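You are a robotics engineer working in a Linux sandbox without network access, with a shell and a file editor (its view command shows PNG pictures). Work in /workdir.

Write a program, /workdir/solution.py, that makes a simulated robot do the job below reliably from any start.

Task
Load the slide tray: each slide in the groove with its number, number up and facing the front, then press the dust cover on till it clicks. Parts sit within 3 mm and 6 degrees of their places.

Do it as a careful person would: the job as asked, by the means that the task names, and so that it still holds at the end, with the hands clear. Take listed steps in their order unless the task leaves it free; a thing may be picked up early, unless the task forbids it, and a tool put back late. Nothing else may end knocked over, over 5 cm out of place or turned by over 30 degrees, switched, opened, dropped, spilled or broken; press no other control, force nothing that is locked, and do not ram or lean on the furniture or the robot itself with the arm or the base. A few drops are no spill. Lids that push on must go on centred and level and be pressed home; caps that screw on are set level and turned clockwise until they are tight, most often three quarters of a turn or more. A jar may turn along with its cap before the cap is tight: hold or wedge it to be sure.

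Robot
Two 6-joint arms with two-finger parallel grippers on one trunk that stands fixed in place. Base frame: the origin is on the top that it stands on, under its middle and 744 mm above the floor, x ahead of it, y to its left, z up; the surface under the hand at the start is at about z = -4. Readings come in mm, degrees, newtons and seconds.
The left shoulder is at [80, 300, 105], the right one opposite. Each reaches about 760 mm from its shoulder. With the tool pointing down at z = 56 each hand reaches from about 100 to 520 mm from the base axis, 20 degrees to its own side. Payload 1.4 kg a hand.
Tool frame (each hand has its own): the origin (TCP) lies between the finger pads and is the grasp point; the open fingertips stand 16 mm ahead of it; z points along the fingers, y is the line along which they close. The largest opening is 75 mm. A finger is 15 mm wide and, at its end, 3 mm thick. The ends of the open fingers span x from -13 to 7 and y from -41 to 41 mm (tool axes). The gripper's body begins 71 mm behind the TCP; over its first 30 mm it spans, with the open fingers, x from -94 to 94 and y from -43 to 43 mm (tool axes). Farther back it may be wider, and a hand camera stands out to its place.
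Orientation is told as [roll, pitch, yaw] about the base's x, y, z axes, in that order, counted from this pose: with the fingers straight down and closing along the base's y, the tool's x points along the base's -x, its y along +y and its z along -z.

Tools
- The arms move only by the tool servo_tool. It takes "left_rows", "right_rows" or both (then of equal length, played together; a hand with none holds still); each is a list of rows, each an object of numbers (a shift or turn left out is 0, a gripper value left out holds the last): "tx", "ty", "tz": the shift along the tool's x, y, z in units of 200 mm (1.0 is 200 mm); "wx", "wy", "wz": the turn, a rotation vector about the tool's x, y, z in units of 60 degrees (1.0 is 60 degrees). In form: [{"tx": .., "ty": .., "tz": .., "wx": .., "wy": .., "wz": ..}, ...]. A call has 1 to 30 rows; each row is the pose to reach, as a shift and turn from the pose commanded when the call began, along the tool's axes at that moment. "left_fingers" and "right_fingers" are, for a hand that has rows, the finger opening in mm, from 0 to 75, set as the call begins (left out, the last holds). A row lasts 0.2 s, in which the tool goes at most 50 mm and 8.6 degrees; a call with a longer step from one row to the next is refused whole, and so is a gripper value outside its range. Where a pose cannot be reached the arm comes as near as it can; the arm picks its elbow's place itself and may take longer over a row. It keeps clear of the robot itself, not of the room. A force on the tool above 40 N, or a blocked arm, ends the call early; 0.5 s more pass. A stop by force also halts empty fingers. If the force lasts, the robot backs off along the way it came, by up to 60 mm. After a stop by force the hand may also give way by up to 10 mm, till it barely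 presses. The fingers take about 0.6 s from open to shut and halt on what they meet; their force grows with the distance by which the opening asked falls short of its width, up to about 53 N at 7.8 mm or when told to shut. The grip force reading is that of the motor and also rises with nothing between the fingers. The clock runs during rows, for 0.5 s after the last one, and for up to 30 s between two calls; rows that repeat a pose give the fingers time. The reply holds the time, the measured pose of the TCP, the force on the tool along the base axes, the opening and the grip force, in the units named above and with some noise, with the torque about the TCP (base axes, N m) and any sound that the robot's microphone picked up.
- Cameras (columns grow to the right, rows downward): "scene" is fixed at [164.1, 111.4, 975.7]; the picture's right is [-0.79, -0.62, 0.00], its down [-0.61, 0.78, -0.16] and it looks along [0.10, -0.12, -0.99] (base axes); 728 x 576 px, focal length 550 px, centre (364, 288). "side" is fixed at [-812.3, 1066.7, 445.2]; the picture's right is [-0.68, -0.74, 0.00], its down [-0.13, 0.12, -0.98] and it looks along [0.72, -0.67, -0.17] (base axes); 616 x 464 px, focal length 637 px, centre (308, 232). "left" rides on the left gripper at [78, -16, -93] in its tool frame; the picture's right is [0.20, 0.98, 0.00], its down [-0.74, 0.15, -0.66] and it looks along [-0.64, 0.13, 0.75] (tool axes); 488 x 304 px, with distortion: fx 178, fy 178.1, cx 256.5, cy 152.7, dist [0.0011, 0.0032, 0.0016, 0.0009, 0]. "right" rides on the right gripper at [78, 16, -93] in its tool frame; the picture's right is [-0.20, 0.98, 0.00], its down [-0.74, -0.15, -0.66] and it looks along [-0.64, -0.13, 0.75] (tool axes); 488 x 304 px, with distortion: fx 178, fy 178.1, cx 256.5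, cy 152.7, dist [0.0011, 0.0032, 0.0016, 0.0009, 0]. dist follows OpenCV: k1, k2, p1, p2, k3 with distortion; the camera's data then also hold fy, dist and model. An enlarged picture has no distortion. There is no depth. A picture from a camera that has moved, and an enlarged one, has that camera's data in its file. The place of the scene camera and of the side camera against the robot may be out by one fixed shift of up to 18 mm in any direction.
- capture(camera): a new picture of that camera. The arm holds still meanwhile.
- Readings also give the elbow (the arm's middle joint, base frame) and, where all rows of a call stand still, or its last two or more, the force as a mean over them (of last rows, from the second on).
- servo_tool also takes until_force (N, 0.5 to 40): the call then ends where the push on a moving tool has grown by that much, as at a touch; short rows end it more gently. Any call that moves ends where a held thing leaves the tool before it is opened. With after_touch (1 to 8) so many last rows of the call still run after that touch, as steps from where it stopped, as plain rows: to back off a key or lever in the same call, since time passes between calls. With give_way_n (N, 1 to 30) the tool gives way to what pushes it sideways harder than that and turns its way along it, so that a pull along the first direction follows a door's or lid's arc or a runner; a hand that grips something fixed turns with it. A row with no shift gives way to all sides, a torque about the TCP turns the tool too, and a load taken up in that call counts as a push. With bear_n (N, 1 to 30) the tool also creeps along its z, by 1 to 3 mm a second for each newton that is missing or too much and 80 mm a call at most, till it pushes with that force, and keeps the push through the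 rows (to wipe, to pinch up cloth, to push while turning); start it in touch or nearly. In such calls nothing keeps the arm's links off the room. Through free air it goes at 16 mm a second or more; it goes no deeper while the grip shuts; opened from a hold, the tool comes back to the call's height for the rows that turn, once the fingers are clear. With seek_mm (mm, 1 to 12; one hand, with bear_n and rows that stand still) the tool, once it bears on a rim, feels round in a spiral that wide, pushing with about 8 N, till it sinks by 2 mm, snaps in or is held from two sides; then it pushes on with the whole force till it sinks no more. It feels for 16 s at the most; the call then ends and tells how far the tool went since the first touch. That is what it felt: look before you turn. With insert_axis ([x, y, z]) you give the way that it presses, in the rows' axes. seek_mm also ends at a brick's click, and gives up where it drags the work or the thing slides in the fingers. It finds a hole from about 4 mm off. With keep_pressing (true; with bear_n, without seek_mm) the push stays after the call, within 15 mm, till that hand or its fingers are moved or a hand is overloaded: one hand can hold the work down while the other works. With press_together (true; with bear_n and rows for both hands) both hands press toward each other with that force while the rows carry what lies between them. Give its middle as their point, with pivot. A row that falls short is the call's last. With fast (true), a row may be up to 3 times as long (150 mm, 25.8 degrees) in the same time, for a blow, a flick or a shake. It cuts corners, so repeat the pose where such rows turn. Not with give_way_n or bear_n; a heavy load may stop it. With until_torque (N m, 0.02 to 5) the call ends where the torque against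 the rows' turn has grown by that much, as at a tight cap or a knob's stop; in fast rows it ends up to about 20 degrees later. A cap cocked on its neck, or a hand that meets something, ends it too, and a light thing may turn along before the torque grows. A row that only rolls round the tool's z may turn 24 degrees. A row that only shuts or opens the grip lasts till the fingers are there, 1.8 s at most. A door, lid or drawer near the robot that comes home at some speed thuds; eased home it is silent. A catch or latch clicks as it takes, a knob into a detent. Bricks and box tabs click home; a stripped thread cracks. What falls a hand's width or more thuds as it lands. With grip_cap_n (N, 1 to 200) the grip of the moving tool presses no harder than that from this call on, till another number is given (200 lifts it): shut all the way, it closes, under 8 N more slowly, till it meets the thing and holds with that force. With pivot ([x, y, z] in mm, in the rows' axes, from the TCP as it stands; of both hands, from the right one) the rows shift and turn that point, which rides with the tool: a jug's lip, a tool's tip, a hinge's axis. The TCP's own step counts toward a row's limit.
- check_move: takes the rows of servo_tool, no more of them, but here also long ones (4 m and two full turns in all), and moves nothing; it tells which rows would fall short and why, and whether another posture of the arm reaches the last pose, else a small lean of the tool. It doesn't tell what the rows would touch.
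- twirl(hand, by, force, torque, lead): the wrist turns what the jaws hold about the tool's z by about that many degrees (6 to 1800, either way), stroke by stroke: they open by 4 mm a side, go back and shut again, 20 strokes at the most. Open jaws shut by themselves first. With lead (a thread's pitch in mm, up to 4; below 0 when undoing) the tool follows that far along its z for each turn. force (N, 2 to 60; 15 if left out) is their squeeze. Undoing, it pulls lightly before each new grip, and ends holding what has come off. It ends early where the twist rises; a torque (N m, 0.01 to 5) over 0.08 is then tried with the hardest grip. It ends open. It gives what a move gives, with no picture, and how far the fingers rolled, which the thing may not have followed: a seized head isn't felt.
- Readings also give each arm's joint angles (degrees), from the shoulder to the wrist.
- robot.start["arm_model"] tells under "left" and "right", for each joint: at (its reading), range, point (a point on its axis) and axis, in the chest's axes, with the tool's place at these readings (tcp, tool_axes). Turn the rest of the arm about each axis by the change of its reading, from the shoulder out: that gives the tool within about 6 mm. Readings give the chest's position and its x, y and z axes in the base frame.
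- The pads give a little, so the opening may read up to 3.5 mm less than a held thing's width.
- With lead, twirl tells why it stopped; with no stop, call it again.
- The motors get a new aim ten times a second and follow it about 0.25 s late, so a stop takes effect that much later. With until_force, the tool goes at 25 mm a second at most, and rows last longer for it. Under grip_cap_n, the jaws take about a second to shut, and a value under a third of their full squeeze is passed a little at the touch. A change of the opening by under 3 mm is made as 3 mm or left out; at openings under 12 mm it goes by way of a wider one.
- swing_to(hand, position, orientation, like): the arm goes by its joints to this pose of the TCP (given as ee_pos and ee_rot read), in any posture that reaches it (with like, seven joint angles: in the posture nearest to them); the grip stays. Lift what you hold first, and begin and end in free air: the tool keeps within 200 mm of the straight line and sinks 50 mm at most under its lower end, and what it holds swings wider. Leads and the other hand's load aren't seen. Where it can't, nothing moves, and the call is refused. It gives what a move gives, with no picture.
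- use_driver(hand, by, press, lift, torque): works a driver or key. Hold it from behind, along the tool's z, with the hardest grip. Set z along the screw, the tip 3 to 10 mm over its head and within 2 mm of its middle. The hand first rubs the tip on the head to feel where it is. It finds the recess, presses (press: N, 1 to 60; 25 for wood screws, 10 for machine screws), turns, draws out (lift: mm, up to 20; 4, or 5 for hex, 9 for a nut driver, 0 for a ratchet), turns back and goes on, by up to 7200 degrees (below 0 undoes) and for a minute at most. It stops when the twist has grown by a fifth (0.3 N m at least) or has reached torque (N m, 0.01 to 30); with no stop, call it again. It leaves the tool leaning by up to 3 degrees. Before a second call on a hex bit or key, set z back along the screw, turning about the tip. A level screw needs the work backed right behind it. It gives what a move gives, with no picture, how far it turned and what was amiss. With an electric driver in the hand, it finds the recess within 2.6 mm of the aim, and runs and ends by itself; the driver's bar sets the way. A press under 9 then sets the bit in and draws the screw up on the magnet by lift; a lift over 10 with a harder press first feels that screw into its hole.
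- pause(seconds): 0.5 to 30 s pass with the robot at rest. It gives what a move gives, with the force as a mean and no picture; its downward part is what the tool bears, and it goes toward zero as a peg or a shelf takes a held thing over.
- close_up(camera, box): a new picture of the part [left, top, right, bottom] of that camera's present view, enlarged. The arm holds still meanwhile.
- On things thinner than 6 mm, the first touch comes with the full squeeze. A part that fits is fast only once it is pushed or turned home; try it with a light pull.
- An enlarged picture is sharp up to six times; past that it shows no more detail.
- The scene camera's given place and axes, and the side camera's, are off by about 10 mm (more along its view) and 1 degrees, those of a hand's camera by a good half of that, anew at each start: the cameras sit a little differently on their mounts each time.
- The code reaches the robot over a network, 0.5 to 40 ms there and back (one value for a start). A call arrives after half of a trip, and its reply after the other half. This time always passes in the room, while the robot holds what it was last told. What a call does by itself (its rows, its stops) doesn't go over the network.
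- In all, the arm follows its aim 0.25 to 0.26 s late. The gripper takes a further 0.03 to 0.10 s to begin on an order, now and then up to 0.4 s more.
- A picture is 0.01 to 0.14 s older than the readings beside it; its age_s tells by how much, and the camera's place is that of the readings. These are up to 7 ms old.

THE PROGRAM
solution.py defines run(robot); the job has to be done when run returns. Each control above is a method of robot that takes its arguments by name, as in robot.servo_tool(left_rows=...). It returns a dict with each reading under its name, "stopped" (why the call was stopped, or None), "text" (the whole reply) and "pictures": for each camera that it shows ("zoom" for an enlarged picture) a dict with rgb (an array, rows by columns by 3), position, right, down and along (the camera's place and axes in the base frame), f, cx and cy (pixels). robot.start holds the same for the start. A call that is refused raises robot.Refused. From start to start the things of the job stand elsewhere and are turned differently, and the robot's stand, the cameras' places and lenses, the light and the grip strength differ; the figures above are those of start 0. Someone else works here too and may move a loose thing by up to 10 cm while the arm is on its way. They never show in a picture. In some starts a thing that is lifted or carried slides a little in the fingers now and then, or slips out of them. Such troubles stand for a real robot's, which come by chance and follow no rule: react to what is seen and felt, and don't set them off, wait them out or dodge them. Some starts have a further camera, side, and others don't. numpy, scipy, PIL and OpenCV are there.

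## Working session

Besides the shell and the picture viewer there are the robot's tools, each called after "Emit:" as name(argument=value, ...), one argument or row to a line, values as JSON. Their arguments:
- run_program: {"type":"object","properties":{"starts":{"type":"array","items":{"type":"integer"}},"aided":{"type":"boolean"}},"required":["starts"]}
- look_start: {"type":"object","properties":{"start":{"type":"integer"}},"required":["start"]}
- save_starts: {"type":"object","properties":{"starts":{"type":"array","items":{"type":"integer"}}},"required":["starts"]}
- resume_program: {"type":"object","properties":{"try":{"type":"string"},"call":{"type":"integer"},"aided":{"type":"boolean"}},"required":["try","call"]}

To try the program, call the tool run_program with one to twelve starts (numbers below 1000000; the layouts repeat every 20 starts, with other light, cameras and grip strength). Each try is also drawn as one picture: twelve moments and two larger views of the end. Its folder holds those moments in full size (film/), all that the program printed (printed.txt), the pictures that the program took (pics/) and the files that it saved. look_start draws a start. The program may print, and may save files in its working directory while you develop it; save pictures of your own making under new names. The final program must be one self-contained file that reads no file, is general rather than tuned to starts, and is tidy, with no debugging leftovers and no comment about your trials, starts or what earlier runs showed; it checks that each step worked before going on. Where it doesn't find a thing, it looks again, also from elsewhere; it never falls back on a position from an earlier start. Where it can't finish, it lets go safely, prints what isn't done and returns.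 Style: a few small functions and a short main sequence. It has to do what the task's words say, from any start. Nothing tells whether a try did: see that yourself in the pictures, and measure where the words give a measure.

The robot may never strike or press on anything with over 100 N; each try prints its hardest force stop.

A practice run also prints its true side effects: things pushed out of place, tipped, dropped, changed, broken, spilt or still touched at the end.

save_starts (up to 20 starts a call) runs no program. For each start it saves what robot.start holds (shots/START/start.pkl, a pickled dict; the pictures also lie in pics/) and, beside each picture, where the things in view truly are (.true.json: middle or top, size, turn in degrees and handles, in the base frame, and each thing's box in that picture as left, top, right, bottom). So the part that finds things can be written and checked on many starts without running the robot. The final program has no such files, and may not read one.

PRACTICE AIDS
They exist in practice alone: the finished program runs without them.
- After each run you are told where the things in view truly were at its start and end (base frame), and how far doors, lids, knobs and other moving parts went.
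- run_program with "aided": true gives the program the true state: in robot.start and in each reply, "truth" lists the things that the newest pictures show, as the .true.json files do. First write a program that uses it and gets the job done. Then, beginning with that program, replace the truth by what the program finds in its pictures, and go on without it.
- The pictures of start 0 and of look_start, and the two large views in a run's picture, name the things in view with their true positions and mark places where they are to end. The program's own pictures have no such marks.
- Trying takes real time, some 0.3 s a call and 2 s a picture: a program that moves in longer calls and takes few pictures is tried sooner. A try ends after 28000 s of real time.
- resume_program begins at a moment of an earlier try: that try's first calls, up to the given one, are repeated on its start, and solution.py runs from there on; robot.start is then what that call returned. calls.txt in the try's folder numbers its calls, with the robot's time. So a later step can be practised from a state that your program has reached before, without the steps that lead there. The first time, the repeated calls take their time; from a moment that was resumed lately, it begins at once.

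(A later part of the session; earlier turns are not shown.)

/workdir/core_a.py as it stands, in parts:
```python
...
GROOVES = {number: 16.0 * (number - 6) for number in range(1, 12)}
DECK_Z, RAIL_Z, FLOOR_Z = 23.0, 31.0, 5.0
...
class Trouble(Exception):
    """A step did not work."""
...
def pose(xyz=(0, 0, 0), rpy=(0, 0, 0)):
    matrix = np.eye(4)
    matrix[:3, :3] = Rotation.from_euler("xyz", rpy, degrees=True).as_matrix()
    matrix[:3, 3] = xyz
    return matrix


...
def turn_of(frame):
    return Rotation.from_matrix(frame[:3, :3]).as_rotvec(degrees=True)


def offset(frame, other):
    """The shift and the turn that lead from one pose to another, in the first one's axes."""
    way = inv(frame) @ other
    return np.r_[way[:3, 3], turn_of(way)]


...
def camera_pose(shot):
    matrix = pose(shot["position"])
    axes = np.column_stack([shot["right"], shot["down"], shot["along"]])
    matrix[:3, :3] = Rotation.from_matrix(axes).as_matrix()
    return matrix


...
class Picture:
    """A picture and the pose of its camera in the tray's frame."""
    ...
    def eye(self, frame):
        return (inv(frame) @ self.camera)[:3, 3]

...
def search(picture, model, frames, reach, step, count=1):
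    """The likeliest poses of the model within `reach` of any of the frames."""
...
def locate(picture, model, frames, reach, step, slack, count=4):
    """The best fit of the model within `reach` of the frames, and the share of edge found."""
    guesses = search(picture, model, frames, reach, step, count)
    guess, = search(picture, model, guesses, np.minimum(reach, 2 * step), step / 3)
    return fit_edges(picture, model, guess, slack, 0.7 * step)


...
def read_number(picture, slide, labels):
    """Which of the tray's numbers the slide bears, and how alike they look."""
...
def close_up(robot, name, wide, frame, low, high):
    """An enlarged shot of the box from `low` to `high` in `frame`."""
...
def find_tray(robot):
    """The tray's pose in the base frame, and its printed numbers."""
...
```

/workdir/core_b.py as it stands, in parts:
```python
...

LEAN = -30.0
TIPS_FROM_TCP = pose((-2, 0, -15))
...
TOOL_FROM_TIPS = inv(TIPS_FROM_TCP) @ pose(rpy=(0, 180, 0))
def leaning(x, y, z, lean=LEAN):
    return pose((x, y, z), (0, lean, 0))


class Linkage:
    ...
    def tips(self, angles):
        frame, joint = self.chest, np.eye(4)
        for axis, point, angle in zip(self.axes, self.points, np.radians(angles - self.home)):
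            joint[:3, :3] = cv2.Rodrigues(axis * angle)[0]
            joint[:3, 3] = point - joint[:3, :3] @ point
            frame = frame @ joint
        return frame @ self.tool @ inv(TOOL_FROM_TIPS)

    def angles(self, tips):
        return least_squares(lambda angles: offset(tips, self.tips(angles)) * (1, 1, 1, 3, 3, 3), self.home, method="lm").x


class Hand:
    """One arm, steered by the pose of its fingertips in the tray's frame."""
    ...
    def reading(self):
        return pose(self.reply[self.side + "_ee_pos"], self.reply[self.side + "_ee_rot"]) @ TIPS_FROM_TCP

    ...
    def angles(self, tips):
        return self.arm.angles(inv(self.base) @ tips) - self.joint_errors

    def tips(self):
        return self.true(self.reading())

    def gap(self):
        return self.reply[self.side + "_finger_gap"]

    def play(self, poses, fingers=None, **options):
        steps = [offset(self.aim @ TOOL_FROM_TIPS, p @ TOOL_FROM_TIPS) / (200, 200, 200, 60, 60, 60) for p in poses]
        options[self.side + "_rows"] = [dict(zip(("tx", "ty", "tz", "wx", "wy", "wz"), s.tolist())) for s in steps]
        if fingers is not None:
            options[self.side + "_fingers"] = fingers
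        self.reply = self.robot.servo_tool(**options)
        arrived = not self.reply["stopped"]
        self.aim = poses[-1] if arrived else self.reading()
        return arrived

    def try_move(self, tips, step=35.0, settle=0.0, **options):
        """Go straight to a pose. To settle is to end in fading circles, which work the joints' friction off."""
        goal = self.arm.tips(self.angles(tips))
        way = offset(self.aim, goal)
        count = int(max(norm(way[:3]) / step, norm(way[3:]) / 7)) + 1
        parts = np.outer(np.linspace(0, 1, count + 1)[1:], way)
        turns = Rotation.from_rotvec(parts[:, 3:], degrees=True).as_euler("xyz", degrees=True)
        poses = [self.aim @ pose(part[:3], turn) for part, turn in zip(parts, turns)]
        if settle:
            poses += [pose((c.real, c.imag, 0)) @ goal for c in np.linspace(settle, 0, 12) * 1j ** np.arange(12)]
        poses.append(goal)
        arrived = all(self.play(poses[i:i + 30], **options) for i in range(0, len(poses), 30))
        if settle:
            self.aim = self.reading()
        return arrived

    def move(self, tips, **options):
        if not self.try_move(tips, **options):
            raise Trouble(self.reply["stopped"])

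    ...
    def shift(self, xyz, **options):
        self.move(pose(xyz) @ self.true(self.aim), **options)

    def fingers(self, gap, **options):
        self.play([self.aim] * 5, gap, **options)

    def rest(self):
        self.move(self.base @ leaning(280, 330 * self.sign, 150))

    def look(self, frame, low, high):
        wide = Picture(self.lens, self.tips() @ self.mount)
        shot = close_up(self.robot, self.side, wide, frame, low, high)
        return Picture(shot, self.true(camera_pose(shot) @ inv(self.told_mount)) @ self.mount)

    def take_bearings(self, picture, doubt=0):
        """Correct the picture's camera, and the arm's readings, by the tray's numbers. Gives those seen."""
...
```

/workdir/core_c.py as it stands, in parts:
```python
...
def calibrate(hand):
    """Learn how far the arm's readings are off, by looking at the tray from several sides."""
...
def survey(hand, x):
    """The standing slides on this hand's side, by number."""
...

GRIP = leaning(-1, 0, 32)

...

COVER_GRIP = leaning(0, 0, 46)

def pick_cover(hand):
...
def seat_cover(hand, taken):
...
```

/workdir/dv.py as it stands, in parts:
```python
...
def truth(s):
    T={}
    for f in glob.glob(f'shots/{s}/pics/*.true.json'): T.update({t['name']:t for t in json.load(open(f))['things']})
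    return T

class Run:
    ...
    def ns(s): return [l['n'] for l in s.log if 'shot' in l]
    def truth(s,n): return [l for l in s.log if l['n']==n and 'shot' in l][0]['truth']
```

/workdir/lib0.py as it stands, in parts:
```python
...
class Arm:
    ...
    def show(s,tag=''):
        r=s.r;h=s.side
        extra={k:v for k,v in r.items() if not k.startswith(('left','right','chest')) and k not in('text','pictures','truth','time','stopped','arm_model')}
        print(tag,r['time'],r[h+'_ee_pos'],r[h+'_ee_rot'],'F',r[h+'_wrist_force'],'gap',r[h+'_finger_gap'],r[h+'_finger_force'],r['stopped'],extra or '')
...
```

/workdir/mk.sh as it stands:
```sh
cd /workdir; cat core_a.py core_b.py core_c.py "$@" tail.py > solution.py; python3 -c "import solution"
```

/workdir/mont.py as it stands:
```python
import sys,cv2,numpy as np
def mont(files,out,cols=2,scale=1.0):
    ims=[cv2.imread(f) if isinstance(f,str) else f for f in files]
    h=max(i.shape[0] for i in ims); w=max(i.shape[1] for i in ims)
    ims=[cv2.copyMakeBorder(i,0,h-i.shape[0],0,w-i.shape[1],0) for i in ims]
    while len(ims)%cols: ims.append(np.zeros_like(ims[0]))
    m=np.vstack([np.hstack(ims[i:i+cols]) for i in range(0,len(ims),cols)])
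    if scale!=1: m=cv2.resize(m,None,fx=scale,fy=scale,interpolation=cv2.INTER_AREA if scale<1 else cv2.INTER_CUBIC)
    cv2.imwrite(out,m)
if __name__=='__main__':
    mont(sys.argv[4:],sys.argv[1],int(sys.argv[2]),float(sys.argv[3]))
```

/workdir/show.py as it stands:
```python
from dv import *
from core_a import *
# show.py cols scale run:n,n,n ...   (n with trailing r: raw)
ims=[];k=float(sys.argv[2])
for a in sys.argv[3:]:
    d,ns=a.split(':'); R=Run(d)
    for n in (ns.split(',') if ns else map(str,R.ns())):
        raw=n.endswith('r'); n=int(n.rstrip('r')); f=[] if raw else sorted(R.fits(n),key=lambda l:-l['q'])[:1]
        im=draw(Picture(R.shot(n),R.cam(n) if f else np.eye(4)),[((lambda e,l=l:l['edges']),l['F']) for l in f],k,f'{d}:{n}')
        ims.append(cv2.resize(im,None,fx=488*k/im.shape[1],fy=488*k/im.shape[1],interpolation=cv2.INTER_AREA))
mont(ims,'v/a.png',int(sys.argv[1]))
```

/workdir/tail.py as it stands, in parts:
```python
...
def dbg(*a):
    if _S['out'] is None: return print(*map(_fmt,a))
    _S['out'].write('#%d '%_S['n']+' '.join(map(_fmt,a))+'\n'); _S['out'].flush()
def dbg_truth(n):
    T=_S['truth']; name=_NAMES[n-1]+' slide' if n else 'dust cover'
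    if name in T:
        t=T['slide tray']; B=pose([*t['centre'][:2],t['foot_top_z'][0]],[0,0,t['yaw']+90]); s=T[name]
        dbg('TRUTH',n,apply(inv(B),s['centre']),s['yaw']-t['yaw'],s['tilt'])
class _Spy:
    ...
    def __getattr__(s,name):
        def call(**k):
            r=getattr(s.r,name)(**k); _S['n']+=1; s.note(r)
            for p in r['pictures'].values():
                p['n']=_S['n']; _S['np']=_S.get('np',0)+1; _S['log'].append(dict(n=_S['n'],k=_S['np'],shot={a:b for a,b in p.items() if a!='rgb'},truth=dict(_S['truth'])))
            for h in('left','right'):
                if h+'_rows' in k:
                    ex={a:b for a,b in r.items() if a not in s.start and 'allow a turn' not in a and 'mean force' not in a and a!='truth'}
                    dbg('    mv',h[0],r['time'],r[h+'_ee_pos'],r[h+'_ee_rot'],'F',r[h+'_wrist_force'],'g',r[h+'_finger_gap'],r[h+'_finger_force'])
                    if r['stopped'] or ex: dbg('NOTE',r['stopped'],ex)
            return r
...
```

```bash
cd /workdir && cat > st.py <<'E'
import re,sys,glob,numpy as np
for f in sorted(glob.glob('runs/'+sys.argv[1]+'/dbg.txt')):
    print('==',f); cur=None; rows={}
    for l in open(f):
        m=re.match(r'#\d+ pick (\d+)',l)
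        if m: cur=int(m[1]); rows[cur]=dict(g=[],at=0)
        if cur is None: continue
        if re.match(r'#\d+ at ',l): rows[cur]['at']+=1
        if ' cover ' in l: break
        m=re.search(r'held \[(.*?)\] (\S+) grip \[(.*?)\]',l)
        if m: rows[cur]['g'].append((m[1],m[2],m[3]))
        m=re.search(r'TRUTH (\d+) (.*)',l)
        if m: rows[cur]['t']=m[2]
    for n,r in rows.items():
        if not r['g']: print(n,r.get('t')); continue
        g=np.array([x[2].split() for x in r['g']],float); dev=abs(g-(-1,0,31,0,-29.5,0)).max(0)
        if dev.max()>2 or len(g)>4 or r['at']>1 or min(float(x[1]) for x in r['g'][:-1])<.85: print(n,'at',r['at'],'looks',len(g),[x[1] for x in r['g']],'first',r['g'][0][2],'last',r['g'][-1][2],'|',r['g'][-1][0],r.get('t'))
E
python3 st.py '013*'
```

```text
== runs/013_start1/dbg.txt
11 [142.4 14.0 2.0] -12.00 90
10 at 1 looks 5 ['0.98', '0.98', '0.99', '0.98', '0.90'] first -1.7 -0.4 30.5 -0.3 -29.3 -0.5 last -1.6 -0.4 30.5 0.0 -29.2 -0.3 | 64.4 -0.0 5.7 -0.2 -0.2 -0.3 [64.1 0.5 30.0] 0.00 0
8 at 2 looks 3 ['0.98', '0.96', '0.92'] first -1.6 -0.3 33.1 0.3 -29.9 -0.3 last -1.4 -0.3 33.0 0.6 -29.8 -0.1 | 32.0 0.4 7.3 -0.2 0.1 -0.3 [32.1 -0.3 30.0] 0.00 0
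1 at 1 looks 6 ['0.98', '0.97', '0.97', '0.97', '0.92', '0.97'] first -1.7 -0.4 32.6 0.4 -29.9 0.0 last -1.7 -0.3 32.6 0.2 -29.9 -0.1 | -80.9 -0.5 38.0 -0.1 -0.1 0.1 [-80.2 0.8 30.0] 0.00 0
== runs/013_start10/dbg.txt
11 [80.1 -0.2 30.0] 1.00 0
10 at 1 looks 6 ['0.97', '0.99', '0.98', '0.98', '0.99', '0.90'] first -1.4 -0.5 30.6 -0.5 -29.9 -0.1 last -1.5 -0.6 30.6 -0.5 -29.8 -0.1 | 65.2 -0.4 7.3 -0.2 -0.1 0.2 [64.1 -0.4 30.0] 1.00 0
6 at 1 looks 5 ['0.95', '0.97', '0.94', '0.97', '0.88'] first -0.3 -0.5 31.9 0.3 -28.8 0.2 last -0.3 -0.5 31.9 0.3 -28.7 0.2 | 0.7 -0.2 7.4 0.0 -0.1 0.2 [0.1 1.0 30.0] 1.00 0
5 at 1 looks 3 ['0.94', '0.95', '0.89'] first -0.1 0.1 33.0 0.0 -28.9 -0.1 last -0.2 0.0 33.1 0.5 -29.1 0.4 | -15.7 0.2 7.5 -0.4 0.1 -0.5 [-16.0 0.8 30.0] 0.00 0
4 at 1 looks 7 ['0.96', '0.98', '0.96', '0.99', '0.95', '0.97', '0.86'] first -1.0 0.1 31.3 0.4 -28.4 0.7 last -1.2 0.1 31.4 0.5 -28.3 0.8 | -31.3 0.5 6.5 0.1 -0.2 0.2 [-32.1 -0.3 30.0] 0.00 0
1 at 1 looks 3 ['0.97', '0.97', '0.80'] first -0.4 -0.5 32.6 -0.4 -30.4 -0.2 last -0.6 -0.7 32.7 0.0 -31.8 0.2 | -79.9 -0.6 7.0 -0.5 1.3 -0.5 [-80.2 -0.8 30.0] 0.00 0
== runs/013_start12/dbg.txt
11 [49.0 2.3 21.0] 270.00 54
10 at 1 looks 4 ['0.97', '0.97', '0.96', '0.99'] first -1.6 -0.5 31.4 -0.6 -29.0 -0.1 last -0.7 -0.6 31.2 -0.7 -33.0 0.2 | 65.9 -0.3 37.3 -0.5 0.9 -0.4 [150.7 10.2 0.0] 270.00 90
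8 at 1 looks 3 ['0.97', '0.96', '0.97'] first -1.2 -0.4 33.0 0.4 -28.2 0.3 last 0.5 -0.5 32.6 -0.3 -35.3 0.7 | 31.9 -0.9 37.2 -0.1 3.9 -0.3 [56.4 -2.1 38.0] -1.00 90
4 at 1 looks 3 ['0.99', '0.99', '0.90'] first -1.7 0.3 36.8 -0.6 -28.6 -1.1 last -1.9 0.4 36.9 -0.5 -28.5 -1.2 | -30.8 0.3 7.3 0.1 -0.3 -0.4 [-32.1 0.2 30.0] 0.00 0
1 at 1 looks 4 ['0.94', '0.97', '0.94', '0.76'] first -0.9 -0.3 33.4 0.2 -29.7 -0.1 last -1.1 -0.4 33.5 0.6 -30.3 0.2 | -79.9 -0.5 6.8 -0.4 0.8 -0.4 [-80.4 1.0 30.0] 0.00 0
== runs/013_start2/dbg.txt
11 [146.0 3.0 1.0] 13.00 100
6 at 1 looks 3 ['0.97', '0.99', '0.87'] first -0.6 -0.6 36.9 0.4 -29.0 0.3 last -0.6 -0.6 36.9 0.5 -28.9 0.4 | 0.4 -0.5 8.3 -0.1 -0.4 -0.1 [0.0 0.0 30.0] 0.00 0
5 at 1 looks 5 ['0.94', '0.97', '0.96', '0.94', '0.89'] first 0.1 0.3 33.1 -0.2 -29.4 0.5 last 0.1 0.4 33.0 0.1 -30.1 1.1 | -16.0 0.1 6.7 0.0 0.5 -0.3 [-16.0 0.0 30.0] 0.00 0
== runs/013_start3/dbg.txt
11 [60.3 0.3 33.0] 0.00 90
10 at 1 looks 3 ['0.98', '0.99', '1.00'] first -1.8 -0.8 31.6 -0.4 -29.7 -0.3 last -0.9 -0.8 31.3 -0.8 -32.6 0.0 | 68.9 -3.5 34.7 -0.6 -0.3 -0.6 [68.7 -2.8 59.0] 0.00 0
9 at 1 looks 3 ['0.98', '0.99', '0.95'] first -0.9 0.5 30.9 -0.2 -28.5 0.1 last 0.1 0.6 30.6 -0.1 -32.5 -0.4 | 52.5 2.7 34.4 0.6 0.9 1.1 [51.9 3.4 59.0] 0.00 0
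8 at 1 looks 3 ['0.95', '0.93', '0.97'] first -1.4 -0.7 30.6 -0.1 -29.2 0.0 last 0.0 -0.7 30.0 -0.1 -33.4 1.1 | 38.8 -4.0 37.7 -0.8 0.1 -1.3 [6.4 -3.4 36.0] 1.00 96
7 at 1 looks 3 ['0.97', '0.97', '0.81'] first -0.8 0.4 31.0 -0.5 -29.5 -0.1 last 3.1 0.5 29.8 0.1 -42.7 -1.5 | 18.1 0.2 39.2 0.1 8.4 0.7 [42.2 0.4 41.0] 1.00 93
6 at 1 looks 3 ['0.99', '0.97', '1.00'] first -1.3 -0.7 31.3 0.4 -29.1 0.1 last 1.0 -0.8 30.6 -0.1 -38.1 0.6 | 0.2 -1.7 37.2 -0.5 5.7 -0.5 [17.3 -2.2 44.0] 2.00 77
5 [-55.0 -290.3 25.0] 0.00 0
4 at 1 looks 5 ['0.94', '0.95', '0.95', '0.95', '0.78'] first -0.4 0.8 31.8 0.5 -27.6 0.1 last -0.8 0.9 32.1 0.5 -27.8 0.3 | -31.2 0.5 7.5 0.7 0.0 0.1 [-32.2 0.6 30.0] 0.00 0
3 at 1 looks 5 ['0.98', '0.98', '0.99', '0.97', '0.83'] first -0.5 -0.6 31.0 0.2 -29.8 -0.4 last 0.3 -0.5 30.5 1.0 -30.0 0.6 | -47.9 -0.8 8.7 -0.5 -0.4 -1.1 [-48.4 0.9 30.0] 0.00 0
== runs/013_start6/dbg.txt
11 [60.1 -1.9 21.0] 90.00 54
10 at 1 looks 3 ['0.99', '0.99', '0.99'] first -2.3 -0.6 31.6 -0.3 -29.5 -0.3 last -1.3 -0.5 31.3 -0.1 -33.5 -0.4 | 65.3 -0.4 37.1 -1.6 1.4 -0.0 [61.8 7.2 47.0] -3.00 37
9 at 1 looks 3 ['0.99', '0.97', '0.98'] first -1.5 0.4 31.5 0.2 -29.2 0.2 last -1.0 0.4 31.3 0.3 -31.8 -0.2 | 49.5 0.7 37.5 0.8 0.6 0.8 [46.2 -5.4 37.0] 20.00 93
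8 at 1 looks 3 ['0.95', '0.94', '0.95'] first -0.9 -0.6 30.3 0.6 -29.7 0.4 last 0.0 -0.5 30.1 0.6 -33.0 0.5 | 29.7 1.1 29.2 -0.1 2.4 -0.8 [32.8 5.1 44.0] -2.00 30
6 at 1 looks 3 ['0.99', '0.98', '0.84'] first -1.3 -0.6 36.2 -0.1 -28.5 -0.3 last -1.0 -0.6 36.1 0.3 -28.4 0.2 | 0.3 -0.4 8.1 -0.3 -0.4 -0.4 [-0.0 1.0 30.0] 0.00 0
5 at 1 looks 4 ['0.95', '0.97', '0.92', '0.87'] first -2.4 0.1 37.6 -1.2 -29.7 -0.7 last -2.6 0.1 40.2 -0.7 -30.3 -0.2 | -15.8 -0.0 7.4 0.0 0.4 -0.2 [-16.0 0.4 30.0] 0.00 0
1 at 1 looks 3 ['0.98', '0.94', '0.82'] first -1.0 -0.6 32.1 0.0 -30.1 -0.1 last -0.8 -0.6 32.0 0.7 -31.8 0.7 | -80.5 0.2 7.0 -0.6 1.4 -0.9 [-80.1 0.2 30.0] 0.00 0
== runs/013_start7/dbg.txt
11 [78.2 -3.3 45.0] 0.00 10
8 at 1 looks 7 ['0.97', '0.94', '0.95', '0.96', '0.93', '0.97', '0.90'] first -2.0 -0.2 30.5 0.4 -29.9 0.4 last -2.0 -0.3 30.5 0.7 -29.8 0.8 | 32.7 0.0 8.5 -0.2 -0.1 -0.0 [32.0 0.1 30.0] 0.00 0
5 at 1 looks 5 ['0.94', '0.95', '0.95', '0.94', '0.89'] first -1.2 0.4 31.7 -0.6 -29.2 0.3 last -1.2 0.4 31.7 -0.3 -29.2 0.4 | -15.6 0.2 7.0 0.0 0.1 -0.3 [-16.0 0.4 30.0] -1.00 0
4 at 1 looks 7 ['0.97', '0.96', '0.98', '0.96', '0.99', '0.98', '0.92'] first -1.4 0.2 29.9 -1.8 -27.8 0.8 last -1.6 0.3 30.0 -1.9 -27.6 0.8 | -31.3 0.2 6.6 0.3 -0.3 0.1 [-32.0 -0.1 30.0] -1.00 0
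== runs/013_start8/dbg.txt
11 [80.4 -0.4 30.0] 0.00 0
8 at 1 looks 3 ['0.96', '0.98', '0.91'] first -1.1 -0.6 33.7 0.1 -29.9 0.3 last -1.0 -0.6 33.6 0.4 -30.0 0.6 | 32.5 0.4 8.8 -0.5 -0.1 -0.5 [32.0 -1.4 30.0] 0.00 0
5 at 1 looks 3 ['0.95', '0.92', '0.86'] first 0.4 0.3 39.4 -0.4 -29.8 1.3 last 0.2 0.4 39.5 -0.4 -29.9 1.4 | -15.1 0.4 9.4 0.2 -0.3 0.1 [-16.0 0.7 30.0] 0.00 0
4 at 1 looks 5 ['0.97', '0.97', '0.94', '0.98', '0.85'] first -1.6 0.6 30.2 0.6 -28.1 0.4 last -1.6 0.6 30.2 0.8 -27.8 0.6 | -31.0 0.3 7.2 0.2 -0.3 -0.1 [-31.0 1.3 30.0] 0.00 0
1 at 1 looks 4 ['0.91', '0.92', '0.97', '0.83'] first 0.2 -0.6 33.3 0.6 -30.3 -0.3 last 0.7 -0.5 33.1 1.0 -30.6 0.5 | -80.1 -0.7 7.5 -0.7 0.1 -0.9 [-80.5 -0.6 30.0] 0.00 0
```

```bash
cd /workdir && cat > x.py <<'E'

def run(robot):
    tray, labels = find_tray(robot)
    hand = Hand(robot, "right", np.eye(4), labels)
    def chk(T):
        s = offset(hand.aim @ TOOL_FROM_TIPS, T @ TOOL_FROM_TIPS) / (200, 200, 200, 60, 60, 60)
        return robot.check_move(right_rows=[dict(zip(("tx", "ty", "tz", "wx", "wy", "wz"), s.tolist()))])
    hand.move(leaning(280,-300,120))
    a=chk(leaning(300,-300,32)); print(a)
    print(chk(leaning(240,-300,32)))
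    print(chk(leaning(540,-300,132,10)))
    for y in (-340,-300,-250,-200):
      for z in (32,65):
        out=[]
        for lean in (-30,-20,-10,0):
            lo,hi=150,310
            for _ in range(5):
                m=(lo+hi)/2
                if chk(leaning(m,y,z,lean))['text']==a['text']: hi=m
                else: lo=m
            out.append(hi)
        print(y,z,out)
    hand.move(leaning(330,-200,120))
    for i,(yaw,lean) in enumerate(((45,0),(-45,0))):
        hand.move(pose((330,0,120),(0,lean,yaw)),fingers=50,settle=4)
        shot=robot.capture(camera='side')['pictures']['side']
        close_up(robot,'side',Picture(shot,camera_pose(shot)),hand.tips(),(-110,-110,-20),(110,110,260))
E
sh mk.sh x.py
```

```text
(no output)
```

Emit:
run_program(
  starts=[0],
  aided=true,
)

```text
start 0: the program crashed; ended at 3 s after 5 calls; force stops 0; side effects: none; picture: runs/014_start0/film.png
truly, at the start (base frame, mm): red slide middle [425.0, 223.0, 29.0], turned -88.0 degrees; yellow slide middle [274.0, -124.0, 29.0], turned -88.0 degrees; blue slide middle [350.0, 220.0, 29.0], turned -88.0 degrees; white slide middle [356.0, -280.0, 29.0], turned -88.0 degrees; green slide middle [281.0, -284.0, 29.0], turned -88.0 degrees; orange slide middle [353.0, 140.0, 29.0], turned -88.0 degrees; purple slide middle [349.0, -121.0, 29.0], turned -88.0 degrees; grey slide middle [428.0, 143.0, 29.0], turned -88.0 degrees; pink slide middle [352.0, -201.0, 29.0], turned -88.0 degrees; teal slide middle [347.0, 300.0, 29.0], turned -88.0 degrees; brown slide middle [277.0, -204.0, 29.0], turned -88.0 degrees; dust cover middle [432.0, -197.0, 32.0], turned 2.0 degrees; slide tray middle [324.0, 8.0, 19.0], turned -88.0 degrees; slide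 tray board middle [324.0, 8.0, 7.0], turned -88.0 degrees; slide tray leaflet middle [590.0, 18.0, 128.0], turned -89.0 degrees; juice pan middle [273.0, 342.0, -230.0], turned -88.0 degrees
truly, at the end (base frame, mm): red slide middle [425.0, 223.0, 29.0], turned -88.0 degrees; yellow slide middle [274.0, -124.0, 29.0], turned -88.0 degrees; blue slide middle [350.0, 220.0, 29.0], turned -88.0 degrees; white slide middle [356.0, -280.0, 29.0], turned -88.0 degrees; green slide middle [281.0, -284.0, 29.0], turned -88.0 degrees; orange slide middle [353.0, 140.0, 29.0], turned -88.0 degrees; purple slide middle [349.0, -121.0, 29.0], turned -88.0 degrees; grey slide middle [428.0, 143.0, 29.0], turned -88.0 degrees; pink slide middle [352.0, -201.0, 29.0], turned -88.0 degrees; teal slide middle [347.0, 300.0, 29.0], turned -88.0 degrees; brown slide middle [277.0, -204.0, 29.0], turned -88.0 degrees; dust cover middle [432.0, -197.0, 32.0], turned 2.0 degrees; slide tray middle [324.0, 8.0, 19.0], turned -88.0 degrees; slide tray board middle [324.0, 8.0, 7.0], turned -88.0 degrees; slide tray leaflet middle [590.0, 18.0, 128.0], turned -89.0 degrees; juice pan middle [273.0, 342.0, -230.0], turned -88.0 degrees
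Traceback (most recent call last):
  File "solution.py", line 726, in run
    try: _run(_Spy(robot))
         ~~~~^^^^^^^^^^^^^
  File "solution.py", line 660, in run
    a=chk(leaning(300,-300,32)); print(a)
  File "solution.py", line 658, in chk
    return robot.check_move(right_rows=[dict(zip(("tx", "ty", "tz", "wx", "wy", "wz"), s.tolist()))])
           ~~~~~~~~~~~~~~~~^^^^^^^^^^^^^^^^^^^^^^^^^^^^^^^^^^^^^^^^^^^^^^^^^^^^^^^^^^^^^^^^^^^^^^^^^^
  File "solution.py", line 713, in call
    dbg('    mv',h[0],r['time'],r[h+'_ee_pos'],r[h+'_ee_rot'],'F',r[h+'_wrist_force'],'g',r[h+'_finger_gap'],r[h+'_finger_force'])
                      ~^^^^^^^^
KeyError: 'time'
```

```bash
cd /workdir && python3 -c "
from dv import *
R=Run('014_start0'); print(R.ns()); n=R.ns()
os.system(f'python3 show.py 2 1.7 014_start0:{n[-3]}r,{n[-1]}r'); print({k:v for k,v in R.shot(n[-3]).items() if k!='rgb'})"
```

```text
[1, 2, 3]
{'position': array([164.1, 111.4, 975.7]), 'right': array([-0.8, -0.6,  0. ]), 'down': array([-0.6,  0.8, -0.2]), 'along': array([ 0.1, -0.1, -1. ]), 'f': 549.5, 'cx': 364.0, 'cy': 288.0, 'age_s': 0.134, 'n': 1}
```

View /workdir/v/a.png

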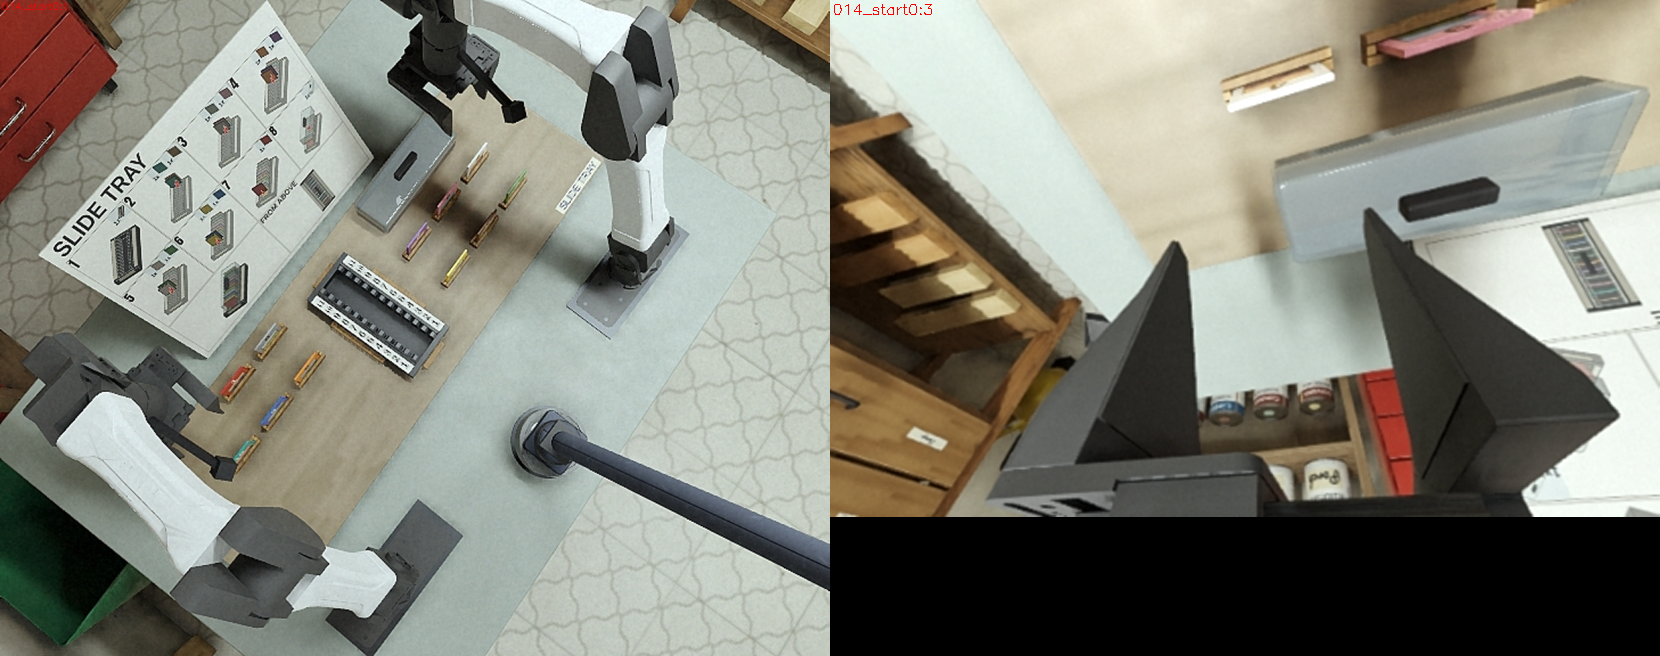

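```bash
cd /workdir && sed -i "s/if h+'_rows' in k:/if h+'_rows' in k and name!='check_move':/; s/for p in r\['pictures'\].values():/for p in r.get('pictures',{}).values():/" tail.py && sh mk.sh x.py
```

```text
(no output)
```

Emit:
run_program(
  starts=[0],
  aided=true,
)

```text
start 0: the program ran to its end; ended at 18 s after 174 calls; force stops 0; side effects: none; picture: runs/015_start0/film.png
truly, at the start (base frame, mm): red slide middle [425.0, 223.0, 29.0], turned -88.0 degrees; yellow slide middle [274.0, -124.0, 29.0], turned -88.0 degrees; blue slide middle [350.0, 220.0, 29.0], turned -88.0 degrees; white slide middle [356.0, -280.0, 29.0], turned -88.0 degrees; green slide middle [281.0, -284.0, 29.0], turned -88.0 degrees; orange slide middle [353.0, 140.0, 29.0], turned -88.0 degrees; purple slide middle [349.0, -121.0, 29.0], turned -88.0 degrees; grey slide middle [428.0, 143.0, 29.0], turned -88.0 degrees; pink slide middle [352.0, -201.0, 29.0], turned -88.0 degrees; teal slide middle [347.0, 300.0, 29.0], turned -88.0 degrees; brown slide middle [277.0, -204.0, 29.0], turned -88.0 degrees; dust cover middle [432.0, -197.0, 32.0], turned 2.0 degrees; slide tray middle [324.0, 8.0, 19.0], turned -88.0 degrees; slide tray board middle [324.0, 8.0, 7.0], turned -88.0 degrees; slide tray leaflet middle [590.0, 18.0, 128.0], turned -89.0 degrees; juice pan middle [273.0, 342.0, -230.0], turned -88.0 degrees
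truly, at the end (base frame, mm): red slide middle [425.0, 223.0, 29.0], turned -88.0 degrees; yellow slide middle [274.0, -124.0, 29.0], turned -88.0 degrees; blue slide middle [350.0, 220.0, 29.0], turned -88.0 degrees; white slide middle [356.0, -280.0, 29.0], turned -88.0 degrees; green slide middle [281.0, -284.0, 29.0], turned -88.0 degrees; orange slide middle [353.0, 140.0, 29.0], turned -88.0 degrees; purple slide middle [349.0, -121.0, 29.0], turned -88.0 degrees; grey slide middle [428.0, 143.0, 29.0], turned -88.0 degrees; pink slide middle [352.0, -201.0, 29.0], turned -88.0 degrees; teal slide middle [347.0, 300.0, 29.0], turned -88.0 degrees; brown slide middle [277.0, -204.0, 29.0], turned -88.0 degrees; dust cover middle [432.0, -197.0, 32.0], turned 2.0 degrees; slide tray middle [324.0, 8.0, 19.0], turned -88.0 degrees; slide tray board middle [324.0, 8.0, 7.0], turned -88.0 degrees; slide tray leaflet middle [590.0, 18.0, 128.0], turned -89.0 degrees; juice pan middle [273.0, 342.0, -230.0], turned -88.0 degrees
e', 'centre': [425.0, 223.0, 29.0], 'size': [50.0, 3.0, 50.0], 'yaw': -88.0, 'tilt': 0, 'foot_top_z': [4.0, 54.0]}, {'name': 'yellow slide', 'centre': [274.0, -124.0, 29.0], 'size': [50.0, 3.0, 50.0], 'yaw': -88.0, 'tilt': 0, 'foot_top_z': [4.0, 54.0]}, {'name': 'blue slide', 'centre': [350.0, 220.0, 29.0], 'size': [50.0, 3.0, 50.0], 'yaw': -88.0, 'tilt': 0, 'foot_top_z': [4.0, 54.0]}, {'name': 'white slide', 'centre': [356.0, -280.0, 29.0], 'size': [50.0, 3.0, 50.0], 'yaw': -88.0, 'tilt': 0, 'foot_top_z': [4.0, 54.0]}, {'name': 'green slide', 'centre': [281.0, -284.0, 29.0], 'size': [50.0, 3.0, 50.0], 'yaw': -88.0, 'tilt': 0, 'foot_top_z': [4.0, 54.0]}, {'name': 'orange slide', 'centre': [353.0, 140.0, 29.0], 'size': [50.0, 3.0, 50.0], 'yaw':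 -88.0, 'tilt': 0, 'foot_top_z': [4.0, 54.0]}, {'name': 'purple slide', 'centre': [349.0, -121.0, 29.0], 'size': [50.0, 3.0, 50.0], 'yaw': -88.0, 'tilt': 0, 'foot_top_z': [4.0, 54.0]}, {'name': 'grey slide', 'centre': [428.0, 143.0, 29.0], 'size': [50.0, 3.0, 50.0], 'yaw': -88.0, 'tilt': 0, 'foot_top_z': [4.0, 54.0]}, {'name': 'pink slide', 'centre': [352.0, -201.0, 29.0], 'size': [50.0, 3.0, 50.0], 'yaw': -88.0, 'tilt': 0, 'foot_top_z': [4.0, 54.0]}, {'name': 'teal slide', 'centre': [347.0, 300.0, 29.0], 'size': [50.0, 3.0, 50.0], 'yaw': -88.0, 'tilt': 0, 'foot_top_z': [4.0, 54.0]}, {'name': 'brown slide', 'centre': [277.0, -204.0, 29.0], 'size': [50.0, 3.0, 50.0], 'yaw': -88.0, 'tilt': 0, 'foot_top_z': [4.0, 54.0]}, {'name': 'dust cover', 'centre': [432.0, -197.0, 32.0], 'size': [65.0, 193.0, 56.0], 'yaw': 2.0, 'tilt': 0, 'foot_top_z': [4.0, 60.0]}, {'name': 'slide tray', 'centre': [324.0, 8.0, 19.0], 'size': [96.0, 204.0, 31.0], 'yaw': -88.0, 'tilt': 0, 'foot_top_z': [4.0, 35.0]}, {'name': 'slide tray board', 'centre': [324.0, 8.0, 7.0], 'size': [860.0, 290.0, 22.0], 'yaw': -88.0, 'tilt': 0, 'foot_top_z': [-4.0, 18.0]}, {'name': 'slide tray leaflet', 'centre': [590.0, 18.0, 128.0], 'size': [420.0, 193.0, 265.0], 'yaw': -89.0, 'tilt': 0, 'foot_top_z': [-4.0, 261.0]}, {'name': 'juice pan', 'centre': [273.0, 342.0, -230.0], 'size': [150.0, 173.0, 22.0], 'yaw': -88.0, 'tilt': 0, 'foot_top_z': [-241.0, -219.0]}], 'pictures': {}}
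-340 32 [280.0, 260.0, 235.0, 210.0]
-340 65 [270.0, 240.0, 215.0, 180.0]
-300 32 [280.0, 265.0, 240.0, 215.0]
-300 65 [275.0, 245.0, 215.0, 185.0]
-250 32 [240.0, 205.0, 155.0, 155.0]
-250 65 [200.0, 155.0, 155.0, 155.0]
-200 32 [160.0, 155.0, 155.0, 155.0]
-200 65 [155.0, 155.0, 155.0, 155.0]
```

```bash
cd /workdir && python3 -c "
from dv import *
R=Run('015_start0'); print(R.ns()); n=R.ns()
os.system(f'python3 show.py 2 1.4 015_start0:{n[-3]}r,{n[-1]}r'); print({k:v for k,v in R.shot(n[-3]).items() if k!='rgb'})"
```

```text
[1, 2, 3, 170, 171, 173, 174]
{'position': array([-812.3, 1066.7,  445.2]), 'right': array([-0.7, -0.7,  0. ]), 'down': array([-0.1,  0.1, -1. ]), 'along': array([ 0.7, -0.7, -0.2]), 'f': 2275.1, 'cx': 275.9, 'cy': 321.2, 'age_s': 0.115, 'n': 171}
```

View /workdir/v/a.png

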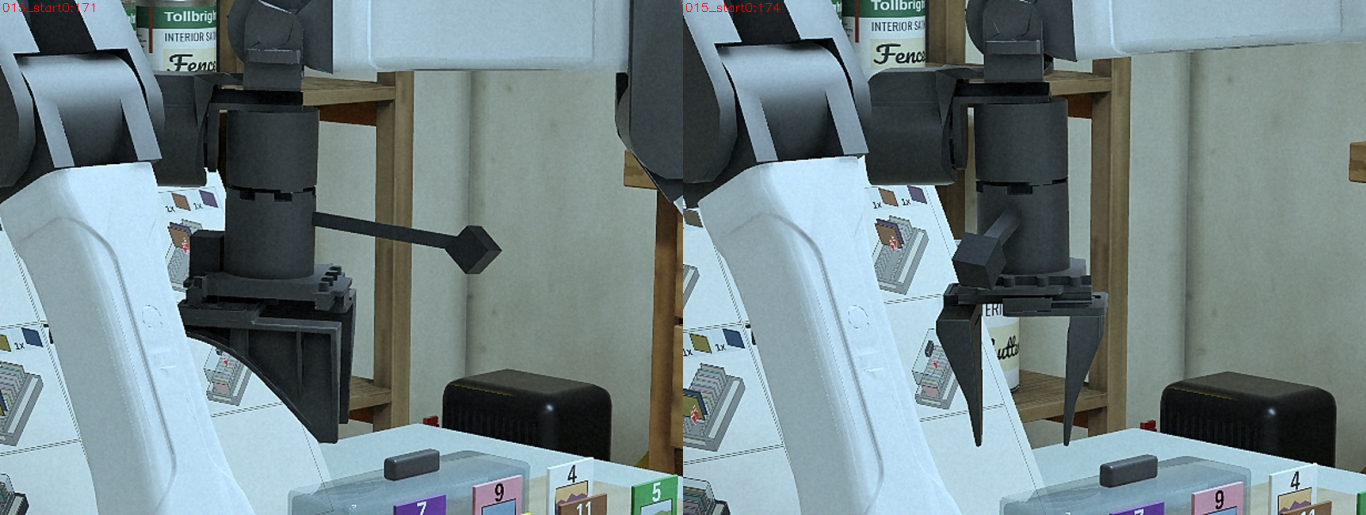

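```bash
cd /workdir && head -3 runs/015_start0/printed.txt | sed "s/'truth'.*//" ; python3 -c "
from dv import *
for s in range(20):
    T=truth(s); print(s,T['slide tray']['centre'],T.get('green slide',{}).get('centre'),T.get('brown slide',{}).get('centre'))"
```

```text
{'stopped': None, 'text': 'every row is in reach', 'every row is in reach': '', 
{'stopped': None, 'text': "right hand would fall short: row 1 (row 1: the arm would meet the robot's body; short by 53.0 mm and 0.0 degrees; no clear posture reaches the last pose from here; it does with the tool turned by [-26.0, 0.0, -15.0] degrees about the base axes)", 'right hand would fall short': "row 1 (row 1: the arm would meet the robot's body; short by 53.0 mm and 0.0 degrees; no clear posture reaches the last pose from here; it does with the tool turned by [-26.0, 0.0, -15.0] degrees about the base axes)", 
{'stopped': None, 'text': 'right hand would fall short: row 1 (row 1: joint 4 at its end (1 is at the shoulder); short by 92.0 mm and 14.0 degrees; no clear posture reaches the last pose from here; it does with the tool turned by [0.0, -30.0, 0.0] degrees about the base axes)', 'right hand would fall short': 'row 1 (row 1: joint 4 at its end (1 is at the shoulder); short by 92.0 mm and 14.0 degrees; no clear posture reaches the last pose from here; it does with the tool turned by [0.0, -30.0, 0.0] degrees about the base axes)', 
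0 [324.0, 8.0, 19.0] [281.0, -284.0, 29.0] [277.0, -204.0, 29.0]
1 [361.0, -61.0, 14.0] [287.0, -346.0, 24.0] [293.0, -267.0, 24.0]
2 [342.0, -16.0, 15.0] [288.0, -306.0, 25.0] [288.0, -226.0, 25.0]
3 [346.0, -29.0, 14.0] [262.0, -312.0, 23.0] [270.0, -232.0, 23.0]
4 [352.0, -37.0, 21.0] [283.0, -324.0, 30.0] [287.0, -244.0, 30.0]
5 [322.0, 54.0, 22.0] [297.0, -240.0, 31.0] [289.0, -161.0, 31.0]
6 [385.0, 33.0, 23.0] [320.0, -255.0, 32.0] [323.0, -175.0, 32.0]
7 [358.0, -8.0, 15.0] [291.0, -295.0, 24.0] [294.0, -215.0, 24.0]
8 [375.0, 6.0, 18.0] [351.0, -288.0, 27.0] [342.0, -209.0, 27.0]
9 [350.0, -15.0, 15.0] [269.0, -299.0, 25.0] [276.0, -219.0, 25.0]
10 [338.0, 16.0, 18.0] [300.0, -277.0, 28.0] [296.0, -197.0, 28.0]
11 [317.0, 31.0, 19.0] [238.0, -253.0, 28.0] [244.0, -173.0, 28.0]
12 [385.0, -3.0, 19.0] [305.0, -287.0, 28.0] [312.0, -208.0, 28.0]
13 [309.0, -98.0, 18.0] [250.0, -388.0, 28.0] [251.0, -308.0, 28.0]
14 [324.0, 8.0, 20.0] [240.0, -275.0, 29.0] [248.0, -196.0, 29.0]
15 [353.0, -12.0, 20.0] [302.0, -303.0, 29.0] [301.0, -223.0, 29.0]
16 [354.0, 47.0, 15.0] [318.0, -246.0, 24.0] [313.0, -166.0, 24.0]
17 [351.0, 44.0, 17.0] [281.0, -243.0, 26.0] [285.0, -163.0, 26.0]
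18 [313.0, -45.0, 15.0] [224.0, -326.0, 24.0] [234.0, -247.0, 24.0]
19 [376.0, 43.0, 19.0] [303.0, -243.0, 29.0] [308.0, -164.0, 29.0]
```

```bash
cd /workdir && python3 - <<'E'
s=open('core_b.py').read()
s=s.replace("LEAN = -30.0","LEAN = -30")
a=s.index("    def play("); b=s.index("    def try_move")
s=s[:a]+'''    def holds(self):
        return abs(self.gap() - 49) < 4 and self.reply[self.side + "_finger_force"] > 2

    def rows(self, poses):
        steps = [offset(self.aim @ TOOL_FROM_TIPS, p @ TOOL_FROM_TIPS) / (200, 200, 200, 60, 60, 60) for p in poses]
        return {self.side + "_rows": [dict(zip(("tx", "ty", "tz", "wx", "wy", "wz"), s.tolist())) for s in steps]}

    def reaches(self, *path):
        return "short" not in self.robot.check_move(**self.rows([self.arm.tips(self.angles(p)) for p in path]))["text"]

    def play(self, poses, fingers=None, **options):
        if fingers is not None:
            options[self.side + "_fingers"] = fingers
        self.reply = self.robot.servo_tool(**self.rows(poses), **options)
        self.aim = self.reading() if self.reply["stopped"] or "out of reach" in self.reply["text"] else poses[-1]
        return not self.reply["stopped"]

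'''+s[b:]
s=s.replace("""        if settle:
            self.aim = self.reading()""","""        if settle and self.reply[self.side + "_wrist_force"][2] < 3:
            self.aim = self.reading()""")
open('core_b.py','w').write(s)

s=open('core_c.py').read()
a=s.index("GRIP = leaning(-1, 0, 32)"); b=s.index("COVER_GRIP = ")
s=s[:a]+'''def choose_grip(hand, slide):
    """The fingertips' pose on a standing slide: more upright where the arm's base is in the camera's way."""
    for lean in range(LEAN, 15, 6):
        grip = leaning(-1.5, 0, 32, lean)
        if hand.reaches(*(pose((-9, 0, z)) @ slide @ grip for z in (70, -2))):
            return grip
    raise Trouble("the slide is out of reach")


def pick_slide(hand, number, slide):
    hand.move(slide @ leaning(0, 0, 125, -20), fingers=68)
    grip = choose_grip(hand, slide)
    hand.move(pose((-4, 0, 33)) @ slide @ grip, settle=4)
    picture = hand.look(slide, (-12, -40, 10), (12, 40, 58))
    slide, share = locate(picture, standing_edges, [slide], (14, 14, 10), 2, (5, 5, 5, 1, 1, 1))
    dbg('pick', number, slide, share, turn_of(grip))
    if share < 0.6 or read_number(picture, slide, hand.labels)[0] != number:
        raise Trouble("the slide is not where it was")
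    for _ in range(4):
        hand.move(slide @ grip, step=8, settle=3)
        picture = hand.look(slide, (-8, -36, 10), (8, 36, 56))
        slide, share = locate(picture, standing_edges, [slide], (6, 6, 6), 2, (5, 5, 5, 1, 1, 1))
        miss = offset(slide, hand.tips() @ inv(grip))
        dbg('at', slide, share, 'miss', miss)
        if share < 0.6:
            raise Trouble("the slide has moved")
        if (abs(miss[:3]) < (1.8, 2.5, 2)).all():
            break
    held = inv(hand.tips()) @ slide @ pose((0, miss[1], 0))
    hand.fingers(0, grip_cap_n=25)
    hand.shift((0, 0, 20), step=6)
    hand.shift((0, 0, 60))
    return held


def sight_held(hand, held):
    """The held slide's pose in the tray's frame and from the fingertips."""
    if not hand.holds():
        raise Trouble("the slide is not in the fingers")
    x, _, z = (hand.tips() @ held)[:3, 3]
    picture = hand.look(np.eye(4), (min(x - 30, 25), -55, 15), (x, 55, z + 54))
    hand.take_bearings(picture)
    tips = picture.camera @ inv(hand.mount)
    slide, share = locate(picture, slide_edges, [tips @ held], (10, 2, 18), 2, (3, 1, 3, 1, 3, 1))
    dbg('held', slide, share, 'grip', inv(slide) @ tips)
    return slide, inv(tips) @ slide


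def seat_slide(hand, number, held):
    at = lambda z: pose((GROOVES[number], 0, z))
    hand.move(at(80) @ leaning(0, 0, 32))
    hand.move(pose((-3, 0, 0)) @ at(60) @ inv(held), settle=3)
    with suppress(Trouble):
        slide, held = sight_held(hand, held)
    for _ in range(3):
        for _ in range(4):
            hand.move(at(RAIL_Z + 7) @ inv(held), step=10, settle=4)
            slide, held = sight_held(hand, held)
            if (abs(offset(at(RAIL_Z + 7), slide)) < (1.2, 0.8, 3, 1.5, 2, 1.5)).all():
                break
        hand.move(at(20) @ inv(held), step=4)
        hand.move(at(FLOOR_Z + max(-1, 4 - turn_of(held)[1] / 2)) @ inv(held), step=4)
        slide, held = sight_held(hand, held)
        if slide[2, 3] < 18:
            break
    else:
        raise Trouble("the slide doesn't go into its groove")
    hand.fingers(62)
    hand.shift((-3, 0, 30))
    hand.move(at(80) @ leaning(0, 0, 25))


'''+s[b:]
a=s.index("def run(")
s=s[:a]+'''def snap_trouble(hand, number, trouble):
    dbg('TROUBLE', number, trouble, hand.tips())
    x, y, z = hand.tips()[:3, 3]
    if hand.holds(): raise trouble
    hand.fingers(68)
    hand.shift((0, 0, 50))
    for dx, z, lean in ((40, 130, -15), (-20, 130, -25)):
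        hand.move(leaning(x + dx, y, z, lean), settle=4)
        hand.look(pose((x, y, 0)), (-100, -100, 0), (100, 100, 50))
        hand.look(pose((x, y, 0)), (-60, -60, 0), (60, 60, 50))
    hand.rest()
    hand.robot.capture(camera="scene")
    dbg_truth(number)


def run(robot):
    tray, labels = find_tray(robot)
    hands = [Hand(robot, side, tray, labels) for side in ("left", "right")]
    slides = {}
    for hand in hands:
        calibrate(hand)
        for x in (-30, -110):
            slides.update(survey(hand, x))
        hand.rest()
    dbg('FOUND', len(slides))
    for number in sorted(slides, reverse=True):
        slide = slides[number]
        hand = hands[int(slide[1, 3] < 0)]
        try:
            seat_slide(hand, number, pick_slide(hand, number, slide))
        except Trouble as trouble:
            snap_trouble(hand, number, trouble)
        hand.rest()
        dbg_truth(number)
    for _ in range(3):
        try:
            seat_cover(hands[1], pick_cover(hands[1]))
            break
        except Trouble as trouble:
            snap_trouble(hands[1], 0, trouble)
    hands[1].rest()
'''
open('core_c.py','w').write(s)
E
sh mk.sh
```

```text
(no output)
```

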